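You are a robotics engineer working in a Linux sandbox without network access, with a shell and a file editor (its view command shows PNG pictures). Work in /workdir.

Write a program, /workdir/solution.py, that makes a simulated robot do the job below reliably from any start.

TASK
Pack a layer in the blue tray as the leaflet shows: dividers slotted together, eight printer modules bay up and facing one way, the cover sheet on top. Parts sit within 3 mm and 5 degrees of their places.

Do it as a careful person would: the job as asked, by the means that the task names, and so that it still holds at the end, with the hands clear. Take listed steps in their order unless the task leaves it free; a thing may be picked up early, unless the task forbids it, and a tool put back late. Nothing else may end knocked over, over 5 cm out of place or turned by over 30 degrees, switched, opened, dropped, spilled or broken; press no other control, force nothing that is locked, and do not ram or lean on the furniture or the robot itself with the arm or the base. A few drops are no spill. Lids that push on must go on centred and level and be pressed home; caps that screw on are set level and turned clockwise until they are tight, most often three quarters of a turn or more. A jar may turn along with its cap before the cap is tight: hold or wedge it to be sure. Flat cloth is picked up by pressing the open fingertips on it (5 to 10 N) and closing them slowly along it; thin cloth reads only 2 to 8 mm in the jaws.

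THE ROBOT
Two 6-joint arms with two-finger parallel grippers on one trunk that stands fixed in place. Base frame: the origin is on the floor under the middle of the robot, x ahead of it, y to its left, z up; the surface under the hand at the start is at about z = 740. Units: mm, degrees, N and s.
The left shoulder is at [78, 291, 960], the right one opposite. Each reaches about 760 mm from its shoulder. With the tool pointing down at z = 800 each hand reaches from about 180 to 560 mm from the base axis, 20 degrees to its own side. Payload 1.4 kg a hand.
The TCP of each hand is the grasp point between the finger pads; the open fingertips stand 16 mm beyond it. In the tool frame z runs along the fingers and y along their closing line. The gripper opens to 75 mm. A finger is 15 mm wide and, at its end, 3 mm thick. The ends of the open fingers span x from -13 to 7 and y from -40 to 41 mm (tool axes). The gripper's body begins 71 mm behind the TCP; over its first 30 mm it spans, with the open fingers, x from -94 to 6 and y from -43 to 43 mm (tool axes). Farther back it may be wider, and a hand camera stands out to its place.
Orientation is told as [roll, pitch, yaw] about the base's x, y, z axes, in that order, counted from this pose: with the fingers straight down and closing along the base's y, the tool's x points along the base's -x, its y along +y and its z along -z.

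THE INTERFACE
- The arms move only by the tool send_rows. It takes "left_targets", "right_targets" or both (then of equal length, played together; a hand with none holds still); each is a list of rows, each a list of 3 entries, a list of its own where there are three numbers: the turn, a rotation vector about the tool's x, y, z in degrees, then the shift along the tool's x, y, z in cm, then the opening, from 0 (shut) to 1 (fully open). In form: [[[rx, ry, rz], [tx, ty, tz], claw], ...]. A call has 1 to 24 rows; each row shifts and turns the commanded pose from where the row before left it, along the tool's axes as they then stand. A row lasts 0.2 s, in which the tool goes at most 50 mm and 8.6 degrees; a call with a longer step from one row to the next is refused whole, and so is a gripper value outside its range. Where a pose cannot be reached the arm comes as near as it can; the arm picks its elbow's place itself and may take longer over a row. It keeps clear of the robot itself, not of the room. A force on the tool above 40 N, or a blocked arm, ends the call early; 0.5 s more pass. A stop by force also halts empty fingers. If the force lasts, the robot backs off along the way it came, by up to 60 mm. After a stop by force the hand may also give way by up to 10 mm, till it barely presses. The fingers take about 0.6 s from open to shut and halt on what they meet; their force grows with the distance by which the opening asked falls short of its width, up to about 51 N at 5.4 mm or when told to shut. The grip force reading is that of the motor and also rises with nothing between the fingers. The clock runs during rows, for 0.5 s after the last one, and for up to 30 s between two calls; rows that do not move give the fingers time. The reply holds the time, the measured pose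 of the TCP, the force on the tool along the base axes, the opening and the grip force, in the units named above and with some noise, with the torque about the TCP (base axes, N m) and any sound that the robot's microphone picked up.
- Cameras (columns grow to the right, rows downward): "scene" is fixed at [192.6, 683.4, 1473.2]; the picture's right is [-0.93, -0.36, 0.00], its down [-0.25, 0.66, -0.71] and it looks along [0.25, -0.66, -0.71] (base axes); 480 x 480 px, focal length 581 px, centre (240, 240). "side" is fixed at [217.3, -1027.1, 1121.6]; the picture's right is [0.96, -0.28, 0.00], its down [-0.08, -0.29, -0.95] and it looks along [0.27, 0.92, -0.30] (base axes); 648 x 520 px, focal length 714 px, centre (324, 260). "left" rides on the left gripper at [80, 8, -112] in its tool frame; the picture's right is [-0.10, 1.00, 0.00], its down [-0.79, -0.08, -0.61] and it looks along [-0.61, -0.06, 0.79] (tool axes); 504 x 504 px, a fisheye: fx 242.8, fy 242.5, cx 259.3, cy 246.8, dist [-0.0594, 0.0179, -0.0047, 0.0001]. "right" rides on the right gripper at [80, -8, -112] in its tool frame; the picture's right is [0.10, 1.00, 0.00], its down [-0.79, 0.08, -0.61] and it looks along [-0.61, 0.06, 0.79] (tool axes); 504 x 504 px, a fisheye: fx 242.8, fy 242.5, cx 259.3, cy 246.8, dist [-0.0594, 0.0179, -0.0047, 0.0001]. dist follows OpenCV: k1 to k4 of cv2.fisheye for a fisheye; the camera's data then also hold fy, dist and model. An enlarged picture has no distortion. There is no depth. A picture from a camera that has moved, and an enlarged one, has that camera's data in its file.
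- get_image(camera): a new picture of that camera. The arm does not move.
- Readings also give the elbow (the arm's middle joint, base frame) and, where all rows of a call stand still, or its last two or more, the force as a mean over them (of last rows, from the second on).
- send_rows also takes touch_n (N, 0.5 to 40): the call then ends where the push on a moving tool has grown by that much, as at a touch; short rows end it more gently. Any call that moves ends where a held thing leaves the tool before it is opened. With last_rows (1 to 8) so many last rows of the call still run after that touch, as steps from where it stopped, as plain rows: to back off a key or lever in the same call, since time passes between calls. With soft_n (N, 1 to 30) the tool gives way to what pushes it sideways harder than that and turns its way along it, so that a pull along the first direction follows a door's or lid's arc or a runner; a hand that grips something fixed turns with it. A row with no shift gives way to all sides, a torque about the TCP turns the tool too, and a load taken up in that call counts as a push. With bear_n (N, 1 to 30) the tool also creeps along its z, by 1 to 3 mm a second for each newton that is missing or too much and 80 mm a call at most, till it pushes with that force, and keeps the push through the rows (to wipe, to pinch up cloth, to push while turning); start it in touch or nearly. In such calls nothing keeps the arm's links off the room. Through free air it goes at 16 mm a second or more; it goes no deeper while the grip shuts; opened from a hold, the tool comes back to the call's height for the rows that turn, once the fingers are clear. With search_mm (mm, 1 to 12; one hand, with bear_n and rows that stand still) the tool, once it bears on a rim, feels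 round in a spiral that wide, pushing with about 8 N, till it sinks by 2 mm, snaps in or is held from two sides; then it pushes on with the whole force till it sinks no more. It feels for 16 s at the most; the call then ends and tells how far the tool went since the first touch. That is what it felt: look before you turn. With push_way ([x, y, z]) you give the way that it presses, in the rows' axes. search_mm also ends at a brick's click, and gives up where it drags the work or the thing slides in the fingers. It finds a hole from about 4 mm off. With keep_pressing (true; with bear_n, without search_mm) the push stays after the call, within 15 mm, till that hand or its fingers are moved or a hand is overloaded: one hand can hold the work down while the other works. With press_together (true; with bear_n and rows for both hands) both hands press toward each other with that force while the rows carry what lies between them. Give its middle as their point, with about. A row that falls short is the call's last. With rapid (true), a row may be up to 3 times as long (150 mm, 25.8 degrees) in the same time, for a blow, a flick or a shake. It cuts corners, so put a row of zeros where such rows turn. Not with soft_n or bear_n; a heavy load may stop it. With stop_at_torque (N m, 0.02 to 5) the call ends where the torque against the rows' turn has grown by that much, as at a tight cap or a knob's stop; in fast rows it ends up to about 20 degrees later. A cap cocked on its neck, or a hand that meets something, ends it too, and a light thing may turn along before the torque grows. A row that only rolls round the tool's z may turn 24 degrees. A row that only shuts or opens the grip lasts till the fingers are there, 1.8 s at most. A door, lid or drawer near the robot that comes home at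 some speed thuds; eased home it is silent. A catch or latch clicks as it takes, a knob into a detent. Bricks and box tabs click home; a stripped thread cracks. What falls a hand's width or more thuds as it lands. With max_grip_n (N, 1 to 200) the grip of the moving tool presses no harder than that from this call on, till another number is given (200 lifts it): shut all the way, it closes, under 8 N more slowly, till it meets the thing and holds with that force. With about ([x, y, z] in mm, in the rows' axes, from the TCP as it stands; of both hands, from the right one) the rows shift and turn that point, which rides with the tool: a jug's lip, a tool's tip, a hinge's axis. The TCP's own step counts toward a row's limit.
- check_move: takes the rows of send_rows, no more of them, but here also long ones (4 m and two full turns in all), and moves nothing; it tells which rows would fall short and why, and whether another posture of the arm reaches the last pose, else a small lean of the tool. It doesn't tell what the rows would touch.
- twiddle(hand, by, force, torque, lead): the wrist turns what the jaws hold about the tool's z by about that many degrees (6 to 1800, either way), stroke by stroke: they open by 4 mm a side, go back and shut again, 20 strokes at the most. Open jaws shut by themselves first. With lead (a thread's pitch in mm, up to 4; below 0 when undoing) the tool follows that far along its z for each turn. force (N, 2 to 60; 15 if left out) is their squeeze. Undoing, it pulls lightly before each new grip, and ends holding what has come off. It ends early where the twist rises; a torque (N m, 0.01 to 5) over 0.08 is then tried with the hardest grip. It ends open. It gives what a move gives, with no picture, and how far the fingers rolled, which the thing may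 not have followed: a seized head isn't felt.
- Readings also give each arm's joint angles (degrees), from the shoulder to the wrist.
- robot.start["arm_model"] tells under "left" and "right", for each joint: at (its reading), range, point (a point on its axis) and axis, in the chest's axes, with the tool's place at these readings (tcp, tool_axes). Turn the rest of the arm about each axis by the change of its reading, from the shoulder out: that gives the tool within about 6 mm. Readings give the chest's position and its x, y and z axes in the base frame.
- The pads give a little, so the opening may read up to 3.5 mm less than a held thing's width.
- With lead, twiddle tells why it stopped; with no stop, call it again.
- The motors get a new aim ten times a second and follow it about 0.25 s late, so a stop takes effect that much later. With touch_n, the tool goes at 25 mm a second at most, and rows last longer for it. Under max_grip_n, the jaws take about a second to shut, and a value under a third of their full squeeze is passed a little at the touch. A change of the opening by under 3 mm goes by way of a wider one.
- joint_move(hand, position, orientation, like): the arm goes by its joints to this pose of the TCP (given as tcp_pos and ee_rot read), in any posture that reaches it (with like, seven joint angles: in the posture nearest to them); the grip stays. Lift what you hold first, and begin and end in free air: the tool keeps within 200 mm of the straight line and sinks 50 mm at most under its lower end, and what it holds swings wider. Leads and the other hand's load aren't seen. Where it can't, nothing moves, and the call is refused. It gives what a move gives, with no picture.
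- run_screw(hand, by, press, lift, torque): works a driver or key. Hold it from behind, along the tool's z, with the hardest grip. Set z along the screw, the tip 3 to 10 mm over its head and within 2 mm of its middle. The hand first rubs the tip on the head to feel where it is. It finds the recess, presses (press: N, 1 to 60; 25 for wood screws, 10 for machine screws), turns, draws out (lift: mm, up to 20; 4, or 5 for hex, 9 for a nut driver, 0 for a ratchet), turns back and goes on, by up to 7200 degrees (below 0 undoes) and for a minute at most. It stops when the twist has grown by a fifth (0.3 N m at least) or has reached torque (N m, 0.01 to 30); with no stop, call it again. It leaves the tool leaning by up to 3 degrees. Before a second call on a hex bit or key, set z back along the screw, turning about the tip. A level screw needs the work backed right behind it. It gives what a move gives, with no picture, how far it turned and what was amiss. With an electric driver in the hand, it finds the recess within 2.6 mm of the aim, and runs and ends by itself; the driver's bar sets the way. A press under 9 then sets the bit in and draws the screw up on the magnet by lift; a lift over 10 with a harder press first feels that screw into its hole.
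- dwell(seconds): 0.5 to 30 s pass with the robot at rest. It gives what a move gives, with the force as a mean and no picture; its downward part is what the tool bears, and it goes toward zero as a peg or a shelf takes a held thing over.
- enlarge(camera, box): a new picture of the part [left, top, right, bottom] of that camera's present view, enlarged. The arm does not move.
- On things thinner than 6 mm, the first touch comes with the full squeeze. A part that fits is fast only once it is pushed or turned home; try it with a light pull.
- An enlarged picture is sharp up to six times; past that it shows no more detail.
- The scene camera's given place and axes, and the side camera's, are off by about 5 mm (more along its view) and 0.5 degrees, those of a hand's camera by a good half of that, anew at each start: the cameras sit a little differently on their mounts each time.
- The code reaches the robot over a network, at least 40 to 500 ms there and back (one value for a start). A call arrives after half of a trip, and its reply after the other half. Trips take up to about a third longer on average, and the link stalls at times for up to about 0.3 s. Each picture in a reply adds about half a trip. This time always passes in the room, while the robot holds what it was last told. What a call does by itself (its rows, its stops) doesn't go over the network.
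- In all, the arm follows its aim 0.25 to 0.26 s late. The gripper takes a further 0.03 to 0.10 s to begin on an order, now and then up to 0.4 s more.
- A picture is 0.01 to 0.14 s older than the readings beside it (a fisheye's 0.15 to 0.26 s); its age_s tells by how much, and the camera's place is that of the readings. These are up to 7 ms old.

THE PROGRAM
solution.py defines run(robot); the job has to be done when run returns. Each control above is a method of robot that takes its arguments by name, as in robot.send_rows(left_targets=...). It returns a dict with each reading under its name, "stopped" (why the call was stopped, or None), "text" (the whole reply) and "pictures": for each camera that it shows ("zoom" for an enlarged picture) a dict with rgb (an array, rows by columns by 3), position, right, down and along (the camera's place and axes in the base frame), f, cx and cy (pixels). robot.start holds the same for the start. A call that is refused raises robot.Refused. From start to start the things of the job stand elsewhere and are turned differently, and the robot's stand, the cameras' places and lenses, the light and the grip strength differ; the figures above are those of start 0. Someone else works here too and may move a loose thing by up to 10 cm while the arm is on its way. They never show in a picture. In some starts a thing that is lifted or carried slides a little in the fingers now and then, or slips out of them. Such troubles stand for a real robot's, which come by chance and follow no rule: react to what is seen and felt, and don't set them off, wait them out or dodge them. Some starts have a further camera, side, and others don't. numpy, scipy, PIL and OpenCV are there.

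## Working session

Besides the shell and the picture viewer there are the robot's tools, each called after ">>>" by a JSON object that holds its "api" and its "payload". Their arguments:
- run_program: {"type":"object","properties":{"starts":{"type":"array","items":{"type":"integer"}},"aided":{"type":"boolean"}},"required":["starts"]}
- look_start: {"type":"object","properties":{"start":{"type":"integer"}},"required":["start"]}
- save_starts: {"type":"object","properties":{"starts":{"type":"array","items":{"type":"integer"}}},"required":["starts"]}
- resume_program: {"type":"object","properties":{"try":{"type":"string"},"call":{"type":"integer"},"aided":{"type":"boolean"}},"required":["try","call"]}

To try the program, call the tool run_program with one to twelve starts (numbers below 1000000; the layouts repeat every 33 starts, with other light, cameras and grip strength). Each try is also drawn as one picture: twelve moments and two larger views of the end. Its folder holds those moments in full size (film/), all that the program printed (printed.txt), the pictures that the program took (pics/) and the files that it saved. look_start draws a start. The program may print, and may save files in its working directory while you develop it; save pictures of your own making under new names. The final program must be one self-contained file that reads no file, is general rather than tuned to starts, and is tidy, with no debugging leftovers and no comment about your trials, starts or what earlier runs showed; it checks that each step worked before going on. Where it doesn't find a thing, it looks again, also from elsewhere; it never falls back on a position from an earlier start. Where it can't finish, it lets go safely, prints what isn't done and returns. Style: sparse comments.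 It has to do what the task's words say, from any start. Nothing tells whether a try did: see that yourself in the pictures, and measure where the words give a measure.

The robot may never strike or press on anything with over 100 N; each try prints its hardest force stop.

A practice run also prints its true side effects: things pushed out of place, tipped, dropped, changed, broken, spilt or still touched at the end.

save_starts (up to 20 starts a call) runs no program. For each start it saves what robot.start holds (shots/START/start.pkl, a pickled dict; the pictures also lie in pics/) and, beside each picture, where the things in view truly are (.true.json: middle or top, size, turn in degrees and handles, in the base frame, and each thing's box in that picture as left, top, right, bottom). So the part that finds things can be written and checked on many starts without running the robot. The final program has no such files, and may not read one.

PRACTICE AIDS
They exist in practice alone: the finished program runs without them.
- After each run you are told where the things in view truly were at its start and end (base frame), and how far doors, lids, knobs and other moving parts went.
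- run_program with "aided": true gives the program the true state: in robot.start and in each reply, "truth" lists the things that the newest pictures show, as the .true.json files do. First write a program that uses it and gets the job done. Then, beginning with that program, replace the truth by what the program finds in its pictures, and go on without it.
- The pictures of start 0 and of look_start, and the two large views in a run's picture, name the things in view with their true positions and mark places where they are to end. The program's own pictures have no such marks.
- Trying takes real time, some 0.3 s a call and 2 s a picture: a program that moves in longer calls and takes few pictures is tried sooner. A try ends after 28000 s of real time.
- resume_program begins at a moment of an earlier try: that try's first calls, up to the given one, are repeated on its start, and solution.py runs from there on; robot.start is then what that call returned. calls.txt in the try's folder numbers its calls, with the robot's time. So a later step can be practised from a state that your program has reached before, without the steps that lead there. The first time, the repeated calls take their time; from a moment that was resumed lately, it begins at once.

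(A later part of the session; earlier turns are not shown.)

>>> {"api": "run_program", "payload": {"starts": [99,101,107,120,112,102], "aided": true}}

```text
start 99: the program ran to its end; ended at 3373 s after 2307 calls; force stops 0; side effects: none; picture: runs/019_start99/film.png
truly, at the start (base frame, mm): blue layer tray middle [477.0, -142.0, 751.0], turned 96.0 degrees; long divider middle [355.0, -94.0, 756.0], turned -85.0 degrees; short divider middle [325.0, -96.0, 756.0], turned -85.0 degrees; short divider middle [296.0, -99.0, 756.0], turned -85.0 degrees; short divider middle [266.0, -101.0, 756.0], turned -85.0 degrees; finished printer module middle [241.0, 207.0, 760.0], turned 35.0 degrees; finished printer module middle [273.0, 86.0, 760.0], turned 97.0 degrees; finished printer module middle [348.0, 255.0, 759.0], turned 116.0 degrees; finished printer module middle [451.0, 100.0, 759.0], turned -11.0 degrees; finished printer module middle [455.0, 236.0, 759.0], turned -94.0 degrees; finished printer module middle [488.0, 339.0, 756.0], turned 4.0 degrees; finished printer module middle [607.0, 341.0, 756.0], turned 75.0 degrees; finished printer module middle [733.0, 141.0, 756.0], turned 114.0 degrees; cover sheet middle [374.0, -471.0, 776.0], turned 7.0 degrees; power lead middle [304.0, 550.0, 743.0]; power plug middle [404.0, 524.0, 746.0], turned -90.0 degrees
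truly, at the end (base frame, mm): blue layer tray middle [486.0, -147.0, 751.0], turned 96.0 degrees; long divider middle [486.0, -146.0, 755.0], turned -84.0 degrees; short divider middle [486.0, -146.0, 755.0], turned -174.0 degrees; short divider middle [494.0, -228.0, 755.0], turned -174.0 degrees; short divider middle [478.0, -65.0, 755.0], turned -174.0 degrees; finished printer module middle [241.0, 207.0, 760.0], turned 35.0 degrees; finished printer module middle [440.0, -28.0, 760.0], turned -83.0 degrees; finished printer module middle [348.0, 255.0, 759.0], turned 116.0 degrees; finished printer module middle [537.0, -266.0, 760.0], turned -85.0 degrees; finished printer module middle [518.0, -100.0, 760.0], turned -81.0 degrees; finished printer module middle [512.0, -19.0, 760.0], turned -88.0 degrees; finished printer module middle [444.0, -110.0, 760.0], turned -84.0 degrees; finished printer module middle [733.0, 141.0, 756.0], turned 114.0 degrees; cover sheet middle [486.0, -146.0, 777.0], turned 96.0 degrees; network lead middle [305.0, 440.0, 743.0]; sheet rest middle [374.0, -471.0, 757.0], turned 7.0 degrees
odule 7, module 8, checking the modules, the cover
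rc [a module does not go into its cell] rc [a module was lost from sight] rc [a module was lost from sight] rc [a module was lost from sight] rc [a module was lost from sight] Not done (a module was lost from sight): module 2, module 3, module 4, module 5, module 6, module 7, module 8, checking the modules, the cover
lc rc [a module was not where it had been] lc [a module does not go into its cell] lc [a module does not go into its cell] lc [a module does not go into its cell] lc [a module does not go into its cell] Not done (a module does not go into its cell): module 3, module 4, module 5, module 6, module 7, module 8, checking the modules, the cover
lc rc [a module was not where it had been] [a cell is out of reach] [a cell is out of reach] [a cell is out of reach] [a cell is out of reach] Not done (a cell is out of reach): module 4, module 5, module 6, module 7, module 8, checking the modules, the cover
rc rc [a module was not where it had been] rc [a module was not where it had been] [a cell is out of reach] [a cell is out of reach] [a cell is out of reach] Not done (a cell is out of reach): module 5, module 6, module 7, module 8, checking the modules, the cover
rc [a module needs another grip] rc [a module was not where it had been] rc [a module was not where it had been] rc [a module was not where it had been] rc [a module was not where it had been] Not done (a module was not where it had been): module 6, module 7, module 8, checking the modules, the cover
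rc [a module was not where it had been] lc rc [a module was not where it had been] lc [a module was not where it had been] rc [a module was not where it had been] rc [a module needs another grip] Not done (a module needs another grip): module 7, module 8, checking the modules, the cover
rc [a module was not where it had been] rc lc [a module was not where it had been] [a cell is out of reach] [a cell is out of reach] [a cell is out of reach] Not done (a cell is out of reach): module 8, checking the modules, the cover
rc [a module was not where it had been] [a cell is out of reach] [a cell is out of reach] [a cell is out of reach] [a cell is out of reach] Not done (a cell is out of reach): checking the modules, the cover
t 3373 
D [-1.  0. 15.]/0/0 [-1.  0. 15.]/-90/1 [81. -1. 15.]/-90/0 [-82.   1.  15.]/-90/0 
M [-123.  -33.   20.]/1/0 [124.  38.  20.]/-1/0 [-43.  37.  20.]/3/0 [-125.   39.   20.]/-4/0 [-41. -38.  20.]/0/0 
C [-1.  0. 37.]/-180/0

start 101: the program ran to its end; ended at 3997 s after 2575 calls; force stops 1, the hardest at 40 N; side effects: none; picture: runs/019_start101/film.png
truly, at the start (base frame, mm): blue layer tray middle [406.0, -286.0, 751.0], turned -93.0 degrees; long divider middle [285.0, -263.0, 756.0], turned -84.0 degrees; short divider middle [255.0, -266.0, 756.0], turned -84.0 degrees; short divider middle [225.0, -269.0, 756.0], turned -84.0 degrees; short divider middle [196.0, -273.0, 756.0], turned -84.0 degrees; finished printer module middle [186.0, 76.0, 759.0], turned -80.0 degrees; finished printer module middle [195.0, -114.0, 756.0], turned -82.0 degrees; finished printer module middle [367.0, 187.0, 756.0], turned 5.0 degrees; finished printer module middle [325.0, -36.0, 759.0], turned 37.0 degrees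; finished printer module middle [405.0, 86.0, 759.0], turned -94.0 degrees; finished printer module middle [544.0, 77.0, 758.0], turned 161.0 degrees; finished printer module middle [560.0, 213.0, 756.0], turned 113.0 degrees; finished printer module middle [479.0, -48.0, 759.0], turned 82.0 degrees; cover sheet middle [354.0, -567.0, 776.0], turned 4.0 degrees; power plug middle [354.0, 374.0, 746.0], turned -90.0 degrees; power plug middle [354.0, 426.0, 746.0], turned -90.0 degrees
truly, at the end (base frame, mm): blue layer tray middle [410.0, -88.0, 751.0], turned -93.0 degrees; long divider middle [410.0, -88.0, 755.0], turned 87.0 degrees; short divider middle [410.0, -88.0, 755.0], turned 177.0 degrees; short divider middle [406.0, -170.0, 755.0], turned 177.0 degrees; short divider middle [415.0, -6.0, 755.0], turned 177.0 degrees; finished printer module middle [160.0, 222.0, 759.0], turned -80.0 degrees; finished printer module middle [195.0, -114.0, 756.0], turned -82.0 degrees; finished printer module middle [368.0, -209.0, 761.0], turned -86.0 degrees; finished printer module middle [442.0, -210.0, 760.0], turned -93.0 degrees; finished printer module middle [442.0, 39.0, 772.0], turned -58.0 degrees; finished printer module middle [507.0, 52.0, 772.0], turned -141.0 degrees; finished printer module middle [252.0, -33.0, 756.0], turned -2.0 degrees; finished printer module middle [372.0, -124.0, 760.0], turned -94.0 degrees; cover sheet middle [351.0, -566.0, 776.0], turned 4.0 degrees; power plug middle [354.0, 426.0, 746.0], turned -90.0 degrees; usb plug middle [354.0, 484.0, 744.0], turned -90.0 degrees
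a module was not where it had been] rc [a module was not where it had been] rc rc [a module was lost from sight] rc [a module was lost from sight] Not done (a module was lost from sight): module 3, module 4, module 5, module 6, module 7, module 8, checking the modules, the cover
rc [a module was not where it had been] lc [a module was lost from sight] lc [a module does not go into its cell] lc [the left arm fell short] lc [the left arm fell short] Not done (the left arm fell short): module 4, module 5, module 6, module 7, module 8, checking the modules, the cover
rc rc [a module was not where it had been] lc [a module was not where it had been] lc [a module does not sit in the fingers as it should] lc [a module was lost from sight] lc [a module does not go into its cell] Not done (a module does not go into its cell): module 5, module 6, module 7, module 8, checking the modules, the cover
lc rc [a module was lost from sight] rc [a module was lost from sight] rc [a module was lost from sight] rc [the right arm fell short] rc [a module was lost from sight] Not done (a module was lost from sight): module 6, module 7, module 8, checking the modules, the cover
lc [a module was not where it had been] rc [a module does not sit in the fingers as it should] lr rc [a module was lost from sight] rc [a module was lost from sight] rc [a module was lost from sight] Not done (a module was lost from sight): module 7, module 8, checking the modules, the cover
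rc [a module does not go into its cell] rc lc [a module does not go into its cell] lc [a module was lost from sight] lc [the left arm was stopped: stopped in row 7 (left hand): the ] lc [a module was not where it had been] Not done (a module was not where it had been): module 8, checking the modules, the cover
lr [the left arm was stopped: stopped in row 13 (left hand): the] lr [the left arm fell short] lr [the left arm fell short] lr rc [a module does not go into its cell] rc [a module does not go into its cell] Not done (a module does not go into its cell): checking the modules, the cover
[the cover or the tray was lost from sight] [the tray was lost from sight] [the cover or the tray was lost from sight] [the cover or the tray was lost from sight] [the tray was lost from sight] Not done (the tray was lost from sight): the cover
t 3997 
D [ 0.  0. 15.]/-180/0 [ 0.  0. 15.]/-90/2 [82.  0. 15.]/-90/2 [-82.   1.  15.]/-90/0 
M [123. -36.  21.]/7/8 [120.  38.  20.]/0/0 [-129.   25.   32.]/35/27 [ 38. -36.  20.]/-1/1 
C

start 107: the program ran to its end; ended at 2331 s after 1360 calls; force stops 0; side effects: none; picture: runs/019_start107/film.png
truly, at the start (base frame, mm): blue layer tray middle [474.0, -207.0, 751.0], turned -88.0 degrees; long divider middle [356.0, -228.0, 756.0], turned -88.0 degrees; short divider middle [326.0, -229.0, 756.0], turned -88.0 degrees; short divider middle [296.0, -231.0, 756.0], turned -88.0 degrees; short divider middle [266.0, -232.0, 756.0], turned -88.0 degrees; finished printer module middle [556.0, 236.0, 756.0], turned -169.0 degrees; finished printer module middle [263.0, -98.0, 756.0], turned -168.0 degrees; finished printer module middle [357.0, 197.0, 758.0], turned 95.0 degrees; finished printer module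 middle [355.0, 30.0, 759.0], turned -88.0 degrees; finished printer module middle [661.0, 89.0, 756.0], turned 133.0 degrees; finished printer module middle [443.0, 32.0, 759.0], turned -90.0 degrees; finished printer module middle [529.0, 135.0, 759.0], turned -89.0 degrees; finished printer module middle [531.0, 33.0, 759.0], turned -93.0 degrees; cover sheet middle [353.0, -526.0, 776.0], turned -16.0 degrees; power lead middle [304.0, 450.0, 743.0]; network lead middle [305.0, 340.0, 743.0]
truly, at the end (base frame, mm): blue layer tray middle [477.0, -205.0, 751.0], turned -88.0 degrees; long divider middle [477.0, -205.0, 755.0], turned -88.0 degrees; short divider middle [477.0, -206.0, 755.0], turned -178.0 degrees; short divider middle [481.0, -288.0, 755.0], turned -178.0 degrees; short divider middle [474.0, -124.0, 755.0], turned -178.0 degrees; finished printer module middle [556.0, 236.0, 756.0], turned -169.0 degrees; finished printer module middle [443.0, -168.0, 760.0], turned -90.0 degrees; finished printer module middle [357.0, 197.0, 758.0], turned 95.0 degrees; finished printer module middle [508.0, 27.0, 759.0], turned 92.0 degrees; finished printer module middle [661.0, 89.0, 756.0], turned 133.0 degrees; finished printer module middle [522.0, -326.0, 760.0], turned -86.0 degrees; finished printer module middle [538.0, 140.0, 759.0], turned -88.0 degrees; finished printer module middle [449.0, -331.0, 760.0], turned -87.0 degrees; cover sheet middle [480.0, -205.0, 777.0], turned 93.0 degrees; power lead middle [304.0, 450.0, 743.0]; sheet rest middle [353.0, -526.0, 757.0], turned -16.0 degrees
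 (a cell is out of reach): module 1, module 2, module 3, module 4, module 5, module 6, module 7, module 8, checking the modules, the cover
rc [a module was lost from sight] rc [a module was lost from sight] rc [a module was lost from sight] rc [a module was lost from sight] rc [a module was lost from sight] Not done (a module was lost from sight): module 2, module 3, module 4, module 5, module 6, module 7, module 8, checking the modules, the cover
rc [a module was not where it had been] rc [a module was lost from sight] rc [a module does not go into its cell] rc [a module was lost from sight] rc [a module was lost from sight] Not done (a module was lost from sight): module 3, module 4, module 5, module 6, module 7, module 8, checking the modules, the cover
rc rc [a module was not where it had been] [a cell is out of reach] [a cell is out of reach] [a cell is out of reach] [a cell is out of reach] Not done (a cell is out of reach): module 4, module 5, module 6, module 7, module 8, checking the modules, the cover
rc rc [a module was lost from sight] rc [a module was lost from sight] rc [a module was lost from sight] rc [a module was lost from sight] rc [a module was lost from sight] Not done (a module was lost from sight): module 5, module 6, module 7, module 8, checking the modules, the cover
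rc [a module was not where it had been] rc [a module was lost from sight] rc [a module was lost from sight] rc [a module does not go into its cell] rr rc [a module was lost from sight] Not done (a module was lost from sight): module 6, module 7, module 8, checking the modules, the cover
rc [a module was lost from sight] rc rc [a module was not where it had been] lc [a module was lost from sight] lc [a module was lost from sight] lc [a module was lost from sight] Not done (a module was lost from sight): module 7, module 8, checking the modules, the cover
lc [a module was lost from sight] lc [a module was lost from sight] lc [a module was lost from sight] lc [a module was lost from sight] lc [a module was lost from sight] Not done (a module was lost from sight): module 8, checking the modules, the cover
[a cell is out of reach] [a cell is out of reach] [a cell is out of reach] [a cell is out of reach] [a cell is out of reach] Not done (a cell is out of reach): checking the modules, the cover
t 2331 
D [-0.  0. 15.]/0/0 [ 1. -0. 15.]/-90/0 [83.  1. 15.]/-90/0 [-81.  -0.  15.]/-90/0 
M [-38. -33.  20.]/-2/0 [122.  41.  20.]/2/0 [125. -32.  20.]/1/0 
C [ 0.  3. 37.]/-179/0

start 120: the program ran to its end; ended at 6384 s after 4460 calls; force stops 0; side effects: none; picture: runs/019_start120/film.png
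truly, at the start (base frame, mm): blue layer tray middle [417.0, -77.0, 751.0], turned -93.0 degrees; long divider middle [264.0, -76.0, 756.0], turned -92.0 degrees; short divider middle [234.0, -75.0, 756.0], turned -92.0 degrees; short divider middle [204.0, -74.0, 756.0], turned -92.0 degrees; short divider middle [174.0, -73.0, 756.0], turned -92.0 degrees; finished printer module middle [367.0, 394.0, 756.0], turned 44.0 degrees; finished printer module middle [215.0, 167.0, 759.0], turned -38.0 degrees; finished printer module middle [242.0, 345.0, 758.0], turned -83.0 degrees; finished printer module middle [469.0, 399.0, 756.0], turned 79.0 degrees; finished printer module middle [405.0, 286.0, 759.0], turned -94.0 degrees; finished printer module middle [405.0, 184.0, 759.0], turned -91.0 degrees; finished printer module middle [613.0, 328.0, 756.0], turned 109.0 degrees; finished printer module middle [513.0, 190.0, 759.0], turned 126.0 degrees; cover sheet middle [445.0, -427.0, 776.0], turned 6.0 degrees; feed card middle [360.0, 235.0, 741.0], turned -90.0 degrees; divider rack middle [219.0, -75.0, 746.0], turned -92.0 degrees
truly, at the end (base frame, mm): blue layer tray middle [418.0, -80.0, 751.0], turned -93.0 degrees; long divider middle [314.0, -75.0, 756.0], turned -93.0 degrees; short divider middle [419.0, -81.0, 755.0], turned 177.0 degrees; short divider middle [414.0, -163.0, 755.0], turned 177.0 degrees; short divider middle [423.0, 1.0, 755.0], turned 177.0 degrees; finished printer module middle [454.0, -45.0, 760.0], turned -93.0 degrees; finished printer module middle [448.0, -208.0, 760.0], turned -92.0 degrees; finished printer module middle [241.0, 345.0, 758.0], turned -83.0 degrees; finished printer module middle [387.0, -38.0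, 760.0], turned -95.0 degrees; finished printer module middle [463.0, 39.0, 760.0], turned -93.0 degrees; finished printer module middle [452.0, -123.0, 760.0], turned -93.0 degrees; finished printer module middle [613.0, 328.0, 756.0], turned 109.0 degrees; finished printer module middle [513.0, 190.0, 759.0], turned 126.0 degrees; cover sheet middle [420.0, -81.0, 777.0], turned 88.0 degrees; network plug middle [357.0, 464.0, 747.0], turned -90.0 degrees; network plug middle [357.0, 516.0, 747.0], turned -90.0 degrees
le 4, module 5, module 6, module 7, module 8, checking the modules, the cover
lc rc rc rc rc rc [a module does not sit in its place] rc rc rc rc rc rc [a module does not sit in its place] rc rc rc rc rc rc [a module does not sit in its place] rc rc rc rc rc rc [a module does not sit in its place] rc rc rc rc rc rc [a module does not sit in its place] Not done (a module does not sit in its place): module 2, module 3, module 4, module 5, module 6, module 7, module 8, checking the modules, the cover
lc lc [a module was not where it had been] [a cell is out of reach] [a cell is out of reach] [a cell is out of reach] [a cell is out of reach] Not done (a cell is out of reach): module 3, module 4, module 5, module 6, module 7, module 8, checking the modules, the cover
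lc lc lc lc [the left arm fell short] lc [a module was not where it had been] [a cell is out of reach] [a cell is out of reach] [a cell is out of reach] Not done (a cell is out of reach): module 4, module 5, module 6, module 7, module 8, checking the modules, the cover
[a cell is out of reach] [a cell is out of reach] [a cell is out of reach] [a cell is out of reach] [a cell is out of reach] Not done (a cell is out of reach): module 5, module 6, module 7, module 8, checking the modules, the cover
rc [a module was missed] rc [a module was not where it had been] lc [a module does not go into its cell] lc [a module does not go into its cell] lc [a module does not go into its cell] Not done (a module does not go into its cell): module 6, module 7, module 8, checking the modules, the cover
lc lc [a module was missed] lc [a module was missed] lc [a module was missed] lc [a module was not where it had been] rc [a module was missed] Not done (a module was missed): module 7, module 8, checking the modules, the cover
rc [a module was missed] rc [a module was missed] rc [a module was missed] rc [a module was missed] rc [a module was missed] Not done (a module was missed): module 8, checking the modules, the cover
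rc [a module was not where it had been] rc rc rc rc rc rc [a module does not sit in its place] rc rc rc rc rc rc [a module does not sit in its place] rc rc [a module does not sit in the fingers as it should] [a cell is out of reach] Not done (a cell is out of reach): checking the modules, the cover
t 6384 
D [ 1.  1. 15.]/-90/0 [83.  0. 15.]/-90/0 [-81.   1.  15.]/-90/0 
M [-37.  34.  20.]/0/0 [126.  37.  20.]/1/0 [-40. -33.  20.]/-2/0 [-121.   39.   20.]/0/0 [41. 36. 20.]/0/0 
C [ 1.  2. 37.]/-179/0

start 112: the program ran to its end; ended at 3020 s after 1976 calls; force stops 0; side effects: none; picture: runs/019_start112/film.png
truly, at the start (base frame, mm): blue layer tray middle [477.0, -126.0, 751.0], turned 92.0 degrees; long divider middle [355.0, -141.0, 756.0], turned -96.0 degrees; short divider middle [325.0, -138.0, 756.0], turned -96.0 degrees; short divider middle [295.0, -135.0, 756.0], turned -96.0 degrees; short divider middle [265.0, -132.0, 756.0], turned -96.0 degrees; finished printer module middle [225.0, 261.0, 758.0], turned 98.0 degrees; finished printer module middle [356.0, 147.0, 759.0], turned 42.0 degrees; finished printer module middle [367.0, 253.0, 759.0], turned 170.0 degrees; finished printer module middle [473.0, 122.0, 759.0], turned 117.0 degrees; finished printer module middle [479.0, 274.0, 759.0], turned -163.0 degrees; finished printer module middle [758.0, 164.0, 756.0], turned 175.0 degrees; finished printer module middle [356.0, 350.0, 756.0], turned -179.0 degrees; finished printer module middle [610.0, 144.0, 758.0], turned -29.0 degrees; cover sheet middle [349.0, -452.0, 776.0], turned -4.0 degrees; divider rack middle [310.0, -136.0, 746.0], turned -96.0 degrees; feed card middle [410.0, 185.0, 741.0],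 turned -90.0 degrees
truly, at the end (base frame, mm): blue layer tray middle [493.0, -119.0, 751.0], turned 92.0 degrees; long divider middle [493.0, -120.0, 755.0], turned -88.0 degrees; short divider middle [493.0, -119.0, 755.0], turned -178.0 degrees; short divider middle [495.0, -201.0, 755.0], turned -178.0 degrees; short divider middle [490.0, -37.0, 755.0], turned -178.0 degrees; finished printer module middle [225.0, 261.0, 758.0], turned 98.0 degrees; finished printer module middle [534.0, -240.0, 760.0], turned -88.0 degrees; finished printer module middle [369.0, 254.0, 759.0], turned 170.0 degrees; finished printer module middle [473.0, 122.0, 759.0], turned 117.0 degrees; finished printer module middle [460.0, -77.0, 760.0], turned -87.0 degrees; finished printer module middle [758.0, 164.0, 756.0], turned 175.0 degrees; finished printer module middle [464.0, -247.0, 760.0], turned -87.0 degrees; finished printer module middle [610.0, 144.0, 758.0], turned -29.0 degrees; cover sheet middle [495.0, -119.0, 777.0], turned 92.0 degrees; sheet rest middle [349.0, -452.0, 757.0], turned -4.0 degrees; network lead middle [305.0, 440.0, 743.0]
 cover
rc [a module was lost from sight] rc [a module was lost from sight] rc [a place is out of the right arm's reach] [no module can be brought to its cell] [no module can be brought to its cell] Not done (no module can be brought to its cell): module 2, module 3, module 4, module 5, module 6, module 7, module 8, checking the modules, the cover
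rc [a module was not where it had been] rc [a module was lost from sight] rc [a module does not go into its cell] rc [a module does not go into its cell] rc [a module was lost from sight] Not done (a module was lost from sight): module 3, module 4, module 5, module 6, module 7, module 8, checking the modules, the cover
rc [a module was not where it had been] rc lc [a module was not where it had been] lc [a module does not go into its cell] lc [a module was lost from sight] lc [a module does not go into its cell] Not done (a module does not go into its cell): module 4, module 5, module 6, module 7, module 8, checking the modules, the cover
rc [a module was not where it had been] rc [a module needs another grip] rc rc [a module was not where it had been] [a cell is out of reach] [a cell is out of reach] Not done (a cell is out of reach): module 5, module 6, module 7, module 8, checking the modules, the cover
lc [a module was not where it had been] lc [a module was not where it had been] lc [a module was not where it had been] lc [a module was not where it had been] lc [a module was not where it had been] Not done (a module was not where it had been): module 6, module 7, module 8, checking the modules, the cover
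lc rc [a module was lost from sight] rc [a module does not go into its cell] rc [a module was lost from sight] rc [a place is out of the right arm's reach] [no module can be brought to its cell] Not done (no module can be brought to its cell): module 7, module 8, checking the modules, the cover
lc [a module was lost from sight] lc [a module was lost from sight] lc [a module was lost from sight] lc [a module was lost from sight] lc [a module was lost from sight] Not done (a module was lost from sight): module 8, checking the modules, the cover
[a cell is out of reach] [a cell is out of reach] [a cell is out of reach] [a cell is out of reach] [a cell is out of reach] Not done (a cell is out of reach): checking the modules, the cover
t 3020 
D [ 1. -0. 15.]/0/0 [ 0.  0. 15.]/-90/0 [82. -1. 15.]/-90/0 [-82.  -0.  15.]/-90/2 
M [122.  37.  20.]/0/0 [-43. -32.  20.]/1/0 [127. -33.  20.]/1/0 
C [ 0.  2. 37.]/-180/0

start 102: the program ran to its end; ended at 3492 s after 3049 calls; force stops 0; side effects: none; picture: runs/019_start102/film.png
truly, at the start (base frame, mm): blue layer tray middle [597.0, -109.0, 751.0], turned 97.0 degrees; long divider middle [471.0, -91.0, 756.0], turned -91.0 degrees; short divider middle [441.0, -91.0, 756.0], turned -91.0 degrees; short divider middle [411.0, -90.0, 756.0], turned -91.0 degrees; short divider middle [381.0, -90.0, 756.0], turned -91.0 degrees; finished printer module middle [341.0, 348.0, 758.0], turned 70.0 degrees; finished printer module middle [353.0, 180.0, 760.0], turned 147.0 degrees; finished printer module middle [720.0, 357.0, 756.0], turned -18.0 degrees; finished printer module middle [377.0, 65.0, 756.0], turned -125.0 degrees; finished printer module middle [581.0, 344.0, 760.0], turned 40.0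 degrees; finished printer module middle [588.0, 132.0, 758.0], turned 44.0 degrees; finished printer module middle [463.0, 394.0, 756.0], turned -71.0 degrees; finished printer module middle [746.0, 178.0, 756.0], turned -120.0 degrees; cover sheet middle [498.0, -409.0, 776.0], turned -6.0 degrees; feed card middle [510.0, 235.0, 741.0], turned -90.0 degrees; sheet rest middle [498.0, -409.0, 757.0], turned -6.0 degrees
truly, at the end (base frame, mm): blue layer tray middle [570.0, -120.0, 751.0], turned 97.0 degrees; long divider middle [570.0, -121.0, 755.0], turned -83.0 degrees; short divider middle [570.0, -121.0, 755.0], turned -173.0 degrees; short divider middle [580.0, -202.0, 755.0], turned -173.0 degrees; short divider middle [561.0, -39.0, 755.0], turned -173.0 degrees; finished printer module middle [614.0, -161.0, 760.0], turned -83.0 degrees; finished printer module middle [600.0, -77.0, 760.0], turned -81.0 degrees; finished printer module middle [723.0, 353.0, 756.0], turned -18.0 degrees; finished printer module middle [620.0, -238.0, 760.0], turned -79.0 degrees; finished printer module middle [539.0, -166.0, 760.0], turned -80.0 degrees; finished printer module middle [535.0, -88.0, 760.0], turned -83.0 degrees; finished printer module middle [551.0, -247.0, 760.0], turned -81.0 degrees; finished printer module middle [746.0, 178.0, 756.0], turned -120.0 degrees; cover sheet middle [572.0, -120.0, 777.0], turned -83.0 degrees; network lead middle [405.0, 490.0, 743.0]; sheet rest middle [498.0, -409.0, 757.0], turned -6.0 degrees
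 not go into its cell] rc [a module does not go into its cell] rc [a module does not go into its cell] rc [a module does not go into its cell] Not done (a module does not go into its cell): module 2, module 3, module 4, module 5, module 6, module 7, module 8, checking the modules, the cover
rc rc [a module was not where it had been] [a cell is out of reach] [a cell is out of reach] [a cell is out of reach] [a cell is out of reach] Not done (a cell is out of reach): module 3, module 4, module 5, module 6, module 7, module 8, checking the modules, the cover
lc [a module was not where it had been] lc [a module was not where it had been] lc [a module was not where it had been] lc [a module was not where it had been] lc [a module was not where it had been] Not done (a module was not where it had been): module 4, module 5, module 6, module 7, module 8, checking the modules, the cover
lr rc [a place is out of the right arm's reach] rr rc rc [a module was not where it had been] [a cell is out of reach] [a cell is out of reach] [a cell is out of reach] Not done (a cell is out of reach): module 5, module 6, module 7, module 8, checking the modules, the cover
lr rc [a module was lost from sight] rc [the right arm fell short] rr rc rc [a module was not where it had been] lr rc [a module does not go into its cell] rc [a module does not go into its cell] Not done (a module does not go into its cell): module 6, module 7, module 8, checking the modules, the cover
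rc rc rc rc [a module was not where it had been] [a cell is out of reach] [a cell is out of reach] [a cell is out of reach] [a cell is out of reach] Not done (a cell is out of reach): module 7, module 8, checking the modules, the cover
lr [a module was not where it had been] rc [a module was not where it had been] lc [a module does not go into its cell] lc [a module does not go into its cell] lc [a module does not go into its cell] Not done (a module does not go into its cell): module 8, checking the modules, the cover
rc [a module was not where it had been] [no module can be brought to its cell] [no module can be brought to its cell] [the right arm fell short] [no module can be brought to its cell] Not done (no module can be brought to its cell): checking the modules, the cover
t 3492 
D [ 1. -0. 15.]/0/1 [ 1. -0. 15.]/-90/0 [83. -0. 15.]/-90/0 [-81.   1.  15.]/-90/0 
M [46. 39. 20.]/0/0 [-39.  35.  20.]/2/0 [123.  35.  20.]/4/0 [ 42. -36.  20.]/3/0 [-36. -31.  20.]/0/0 [124. -34.  20.]/2/0 
C [ 0.  2. 37.]/0/0
```

```bash
cd /workdir; f(){ grep -v '^      [A-Z]' runs/$1/log.txt | grep -v 'look ' | grep -v nudge; }; for s in 99 101 107 120 112 102; do echo $s $(f 019_start$s | grep STEP | head -11 | sed 's/\] STEP.*//; s/.* //' | tr '\n' ' '); done; f 019_start99 | awk '/STEP module 1/{p=1} p' | head -40 | cut -c1-190
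```

```text
99 0 89 113 124 129 129 195 258 332 403 584
101 0 82 158 167 171 171 230 296 403 467 878
107 0 78 103 110 114 114 178 238 301 359 462
120 0 91 154 160 168 168 1304 1367 1501 1572 2196
112 0 87 119 128 132 132 187 250 313 378 840
102 0 71 122 128 131 151 294 348 406 459 1045
[235 403] STEP module 1
[235 403] MOVE 0 right cell 1.47 [447.28 104.76 763.59] -11.59 grip 3.5 1.0 [ 524.75 -262.33  760.  ]
[240 414]    at module [ 6.87 -5.69  3.24  1.78  2.84  0.23] [0.96 0.72 0.7 ] vs truth [ 1.74 -2.15  8.14] yaw -0.3 tilt 0
[244 422]    gripped 3.2 [ 0.76 -0.07  0.21  0.19 -0.07  0.07]
[246 424]    held [-0.52 -0.22 -0.67  0.44  0.19  0.17] [0.97 0.75 0.68]
[250 430]    watch [ 1.27 -9.04 51.19  0.8   0.94 -0.03] [0.91 0.74 0.63] [0.58 0.94 0.93]
[254 441]    watch [-1.87 -1.74  7.45 -2.38 -2.21 -3.28] [0.37 0.69 0.87] [0.76 0.92 0.84]
[259 451]    watch [0.98 0.44 5.7  0.16 0.19 2.02] [0.39 0.85 0.91] [0.8  0.86 0.92]
[261 457]    watch [2.15 0.96 5.1  0.23 0.62 1.01] [0.85 0.86 0.9 ] [0.86 0.9  0.93]
[266 465]    watch [0.69 1.38 4.67 0.49 0.79 0.55] [0.8  0.86 0.91] [0.82 0.87 0.91]
[268 467]    watch [ 1.69  1.31  5.21 -0.05  0.08 -0.34] [0.8  0.85 0.92] [0.84 0.87 0.89]
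[273 475]    watch [0.47 1.04 4.92 0.53 0.24 0.3 ] [0.78 0.89 0.9 ] [0.8  0.84 0.89]
[275 478]    watch [ 0.56  1.44  5.14 -0.5   0.28 -0.08] [0.72 0.8  0.9 ] [0.8  0.88 0.84]
[280 485]    watch [ 0.4   1.54  5.17 -1.06  0.22 -0.04] [0.71 0.78 0.88] [0.76 0.9  0.83]
[286 493]    packed 0 True [ -2.44  -6.12   6.45 -17.44  -1.84  -0.64] [0.57 0.57 0.56] [125.  38.  20.]/-1/0
[286 493] MOVE 0 right cell 1.77 [ 519.27 -261.72  766.45] -84.84 grip 3.5 1.0 [ 525.6  -263.56  760.  ]
[290 500] vantage right 360 58 -175.24
[293 505] candidate 0.91 [ 535.77 -269.22] False 0.58 0.0 vs truth [ 7.77 -6.22 -3.  ] yaw 2.5 tilt 0
[294 505] candidate 0.54 [ 696.27 -410.22] False 0.1 0.0 vs truth [ 168.27 -147.22   -3.  ] yaw 77.5 tilt 0
[295 505] candidate 0.51 [283.77 -92.22] False 0.15 0.0 vs truth [  10.77 -178.22   -3.  ] yaw -14.5 tilt 22
[296 505] candidate 0.5 [342.27 -87.72] False 0.33 0.0 vs truth [  69.27 -173.72   -3.  ] yaw 8.0 tilt 22
[297 505] candidate 0.49 [ 702.27 -368.22] False 0.15 0.0 vs truth [ 174.27 -105.22   -3.  ] yaw 70.0 tilt 0
[298 505] candidate 0.47 [ 295.77 -158.22] False 0.09 0.0 vs truth [  22.77 -244.22   -3.  ] yaw 68.0 tilt 22
[299 505] candidate 0.47 [ 337.77 -156.72] False 0.08 0.0 vs truth [-190.23  106.28   -3.  ] yaw -80.0 tilt 0
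[300 505] candidate 0.41 [ 543.27 -309.72] False 0.05 0.0 vs truth [ 15.27 -46.72  -3.  ] yaw 10.0 tilt 0
[301 505] candidate 0.41 [706.77  27.78] False 0.15 0.0 vs truth [ -26.23 -113.22    1.  ] yaw -54.0 tilt 0
[302 505] candidate 0.39 [ 529.77 -228.72] False 0.09 0.0 vs truth [ 1.77 34.28 -3.  ] yaw 10.0 tilt 0
[303 505] candidate 0.39 [ 579.27 -290.22] False 0.13 0.0 vs truth [ 51.27 -27.22  -3.  ] yaw -12.5 tilt 0
[304 505] candidate 0.37 [ 361.77 -123.72] False 0.02 0.0 vs truth [-166.23  139.28   -3.  ] yaw 10.0 tilt 0
[304 505] vantage left 360 58 163.44
[307 519] candidate 1.36 [347.5 257.5] True 0.87 0.51 vs truth [-1.92  1.2   7.34] yaw -1.1 tilt 0
[308 519] candidate 1.33 [268.   92.5] True 0.57 21.76 vs truth [-2.2   7.62  7.52] yaw -1.0 tilt 22
[309 519] candidate 1.31 [488.5 341.5] True 0.86 0.35 vs truth [-5.53 -1.9   8.69] yaw -0.4 tilt 0
[310 519] candidate 1.18 [241.  215.5] True 0.64 22.09 vs truth [0.53 5.38 7.21] yaw -0.6 tilt 23
[311 519] candidate 1.16 [607.  341.5] True 0.77 1.72 vs truth [-5.29 -2.29  5.8 ] yaw 0.4 tilt 0
[312 519] candidate 0.96 [460. 235.] True 0.75 0.6 vs truth [-3.76  0.43  8.2 ] yaw -0.8 tilt 0
[313 519] candidate 0.85 [719.5 155.5] False 0.07 0.0 vs truth [-13.5  14.5   1. ] yaw 6.0 tilt 0
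[314 519] candidate 0.78 [692.5 121. ] False 0.14 0.0 vs truth [-40.5 -20.    1. ] yaw -1.5 tilt 0
[314 519] vantage left 360 50 165.96
[317 530] candidate 1.31 [733.5 141. ] True 0.68 1.39 vs truth [-4.2   2.06  7.52] yaw -1.2 tilt 0
```

```bash
cd /workdir; grep -n 'look ' runs/019_start99/log.txt | awk -F'[][]' '{split($2,a," "); if (a[1]>=238 && a[1]<=287) print $2,$3}' | tr '\n' ';'; grep -A1 -E "fingers|calibrated" runs/019_start99/log.txt | cut -c1-250
```

```text
240 414  look 113 module ;240 414  look 114 module ;240 414  look 115 module ;246 424  look 116 held ;246 424  look 117 held ;246 424  look 118 held ;249 430  look 119 find ;249 430  look 120 find ;249 430  look 121 find ;250 430  look 122 watch ;254 441  look 123 watch ;254 441  look 124 slid ;254 441  look 125 slid ;254 441  look 126 slid ;254 441  look 127 slid ;254 441  look 128 slid ;259 451  look 129 watch ;259 451  look 130 slid ;259 451  look 131 slid ;259 451  look 132 slid ;259 451  look 133 slid ;259 451  look 134 slid ;261 457  look 135 watch ;266 465  look 136 watch ;268 467  look 137 watch ;273 475  look 138 watch ;275 478  look 139 watch ;280 485  look 140 watch ;286 493  look 141 packed ;286 493  look 142 packed ;286 493  look 143 packed ;[6 7] fingers right [-1.53  0.3   0.47  0.04 -0.02  0.11] [array([0.92, 0.95, 0.76]), array([0.94, 0.98, 0.81])]
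[8 10] look 1 tray 
--
[22 44] calibrated right [1.24 1.1  2.09 0.54 1.11 0.76 1.39] 
 [ 0.27 -0.51 -0.2  -0.52 -0.7  -0.61  0.    0.04  0.06  0.48 -0.16  0.    0.13 -0.   -0.    0.03  0.08  0.05  1.78  0.53 -1.15  0.13 -0.4  -0.05] [ 479.93 -141.15  740.  ] -84.38
[26 55] fingers left [-0.76  0.25 -4.41 -0.11 -0.01  0.22] [array([0.95, 0.98, 0.81]), array([0.92, 0.92, 0.75])]
[28 59] look 9 tray 
--
[40 89] calibrated left [1.26 1.15 2.02 0.56 1.1  0.84 1.37 2.91 1.82 0.78 0.65 0.76 0.92 0.8 ] 
 [ 0.6   0.07 -0.11  0.16 -0.02  1.04  0.    0.02  0.06  0.35 -0.13  0.    0.09  0.   -0.    0.04  0.12  0.05  1.16  0.24 -0.55  0.16 -0.24 -0.08] [ 480.87 -143.99  740.  ] -84.67
```

```bash
cd /workdir; python dev/dbg.py 19_99 113 116 122 123 138 141 h=600 cols=4
```

```text
(no output)
```

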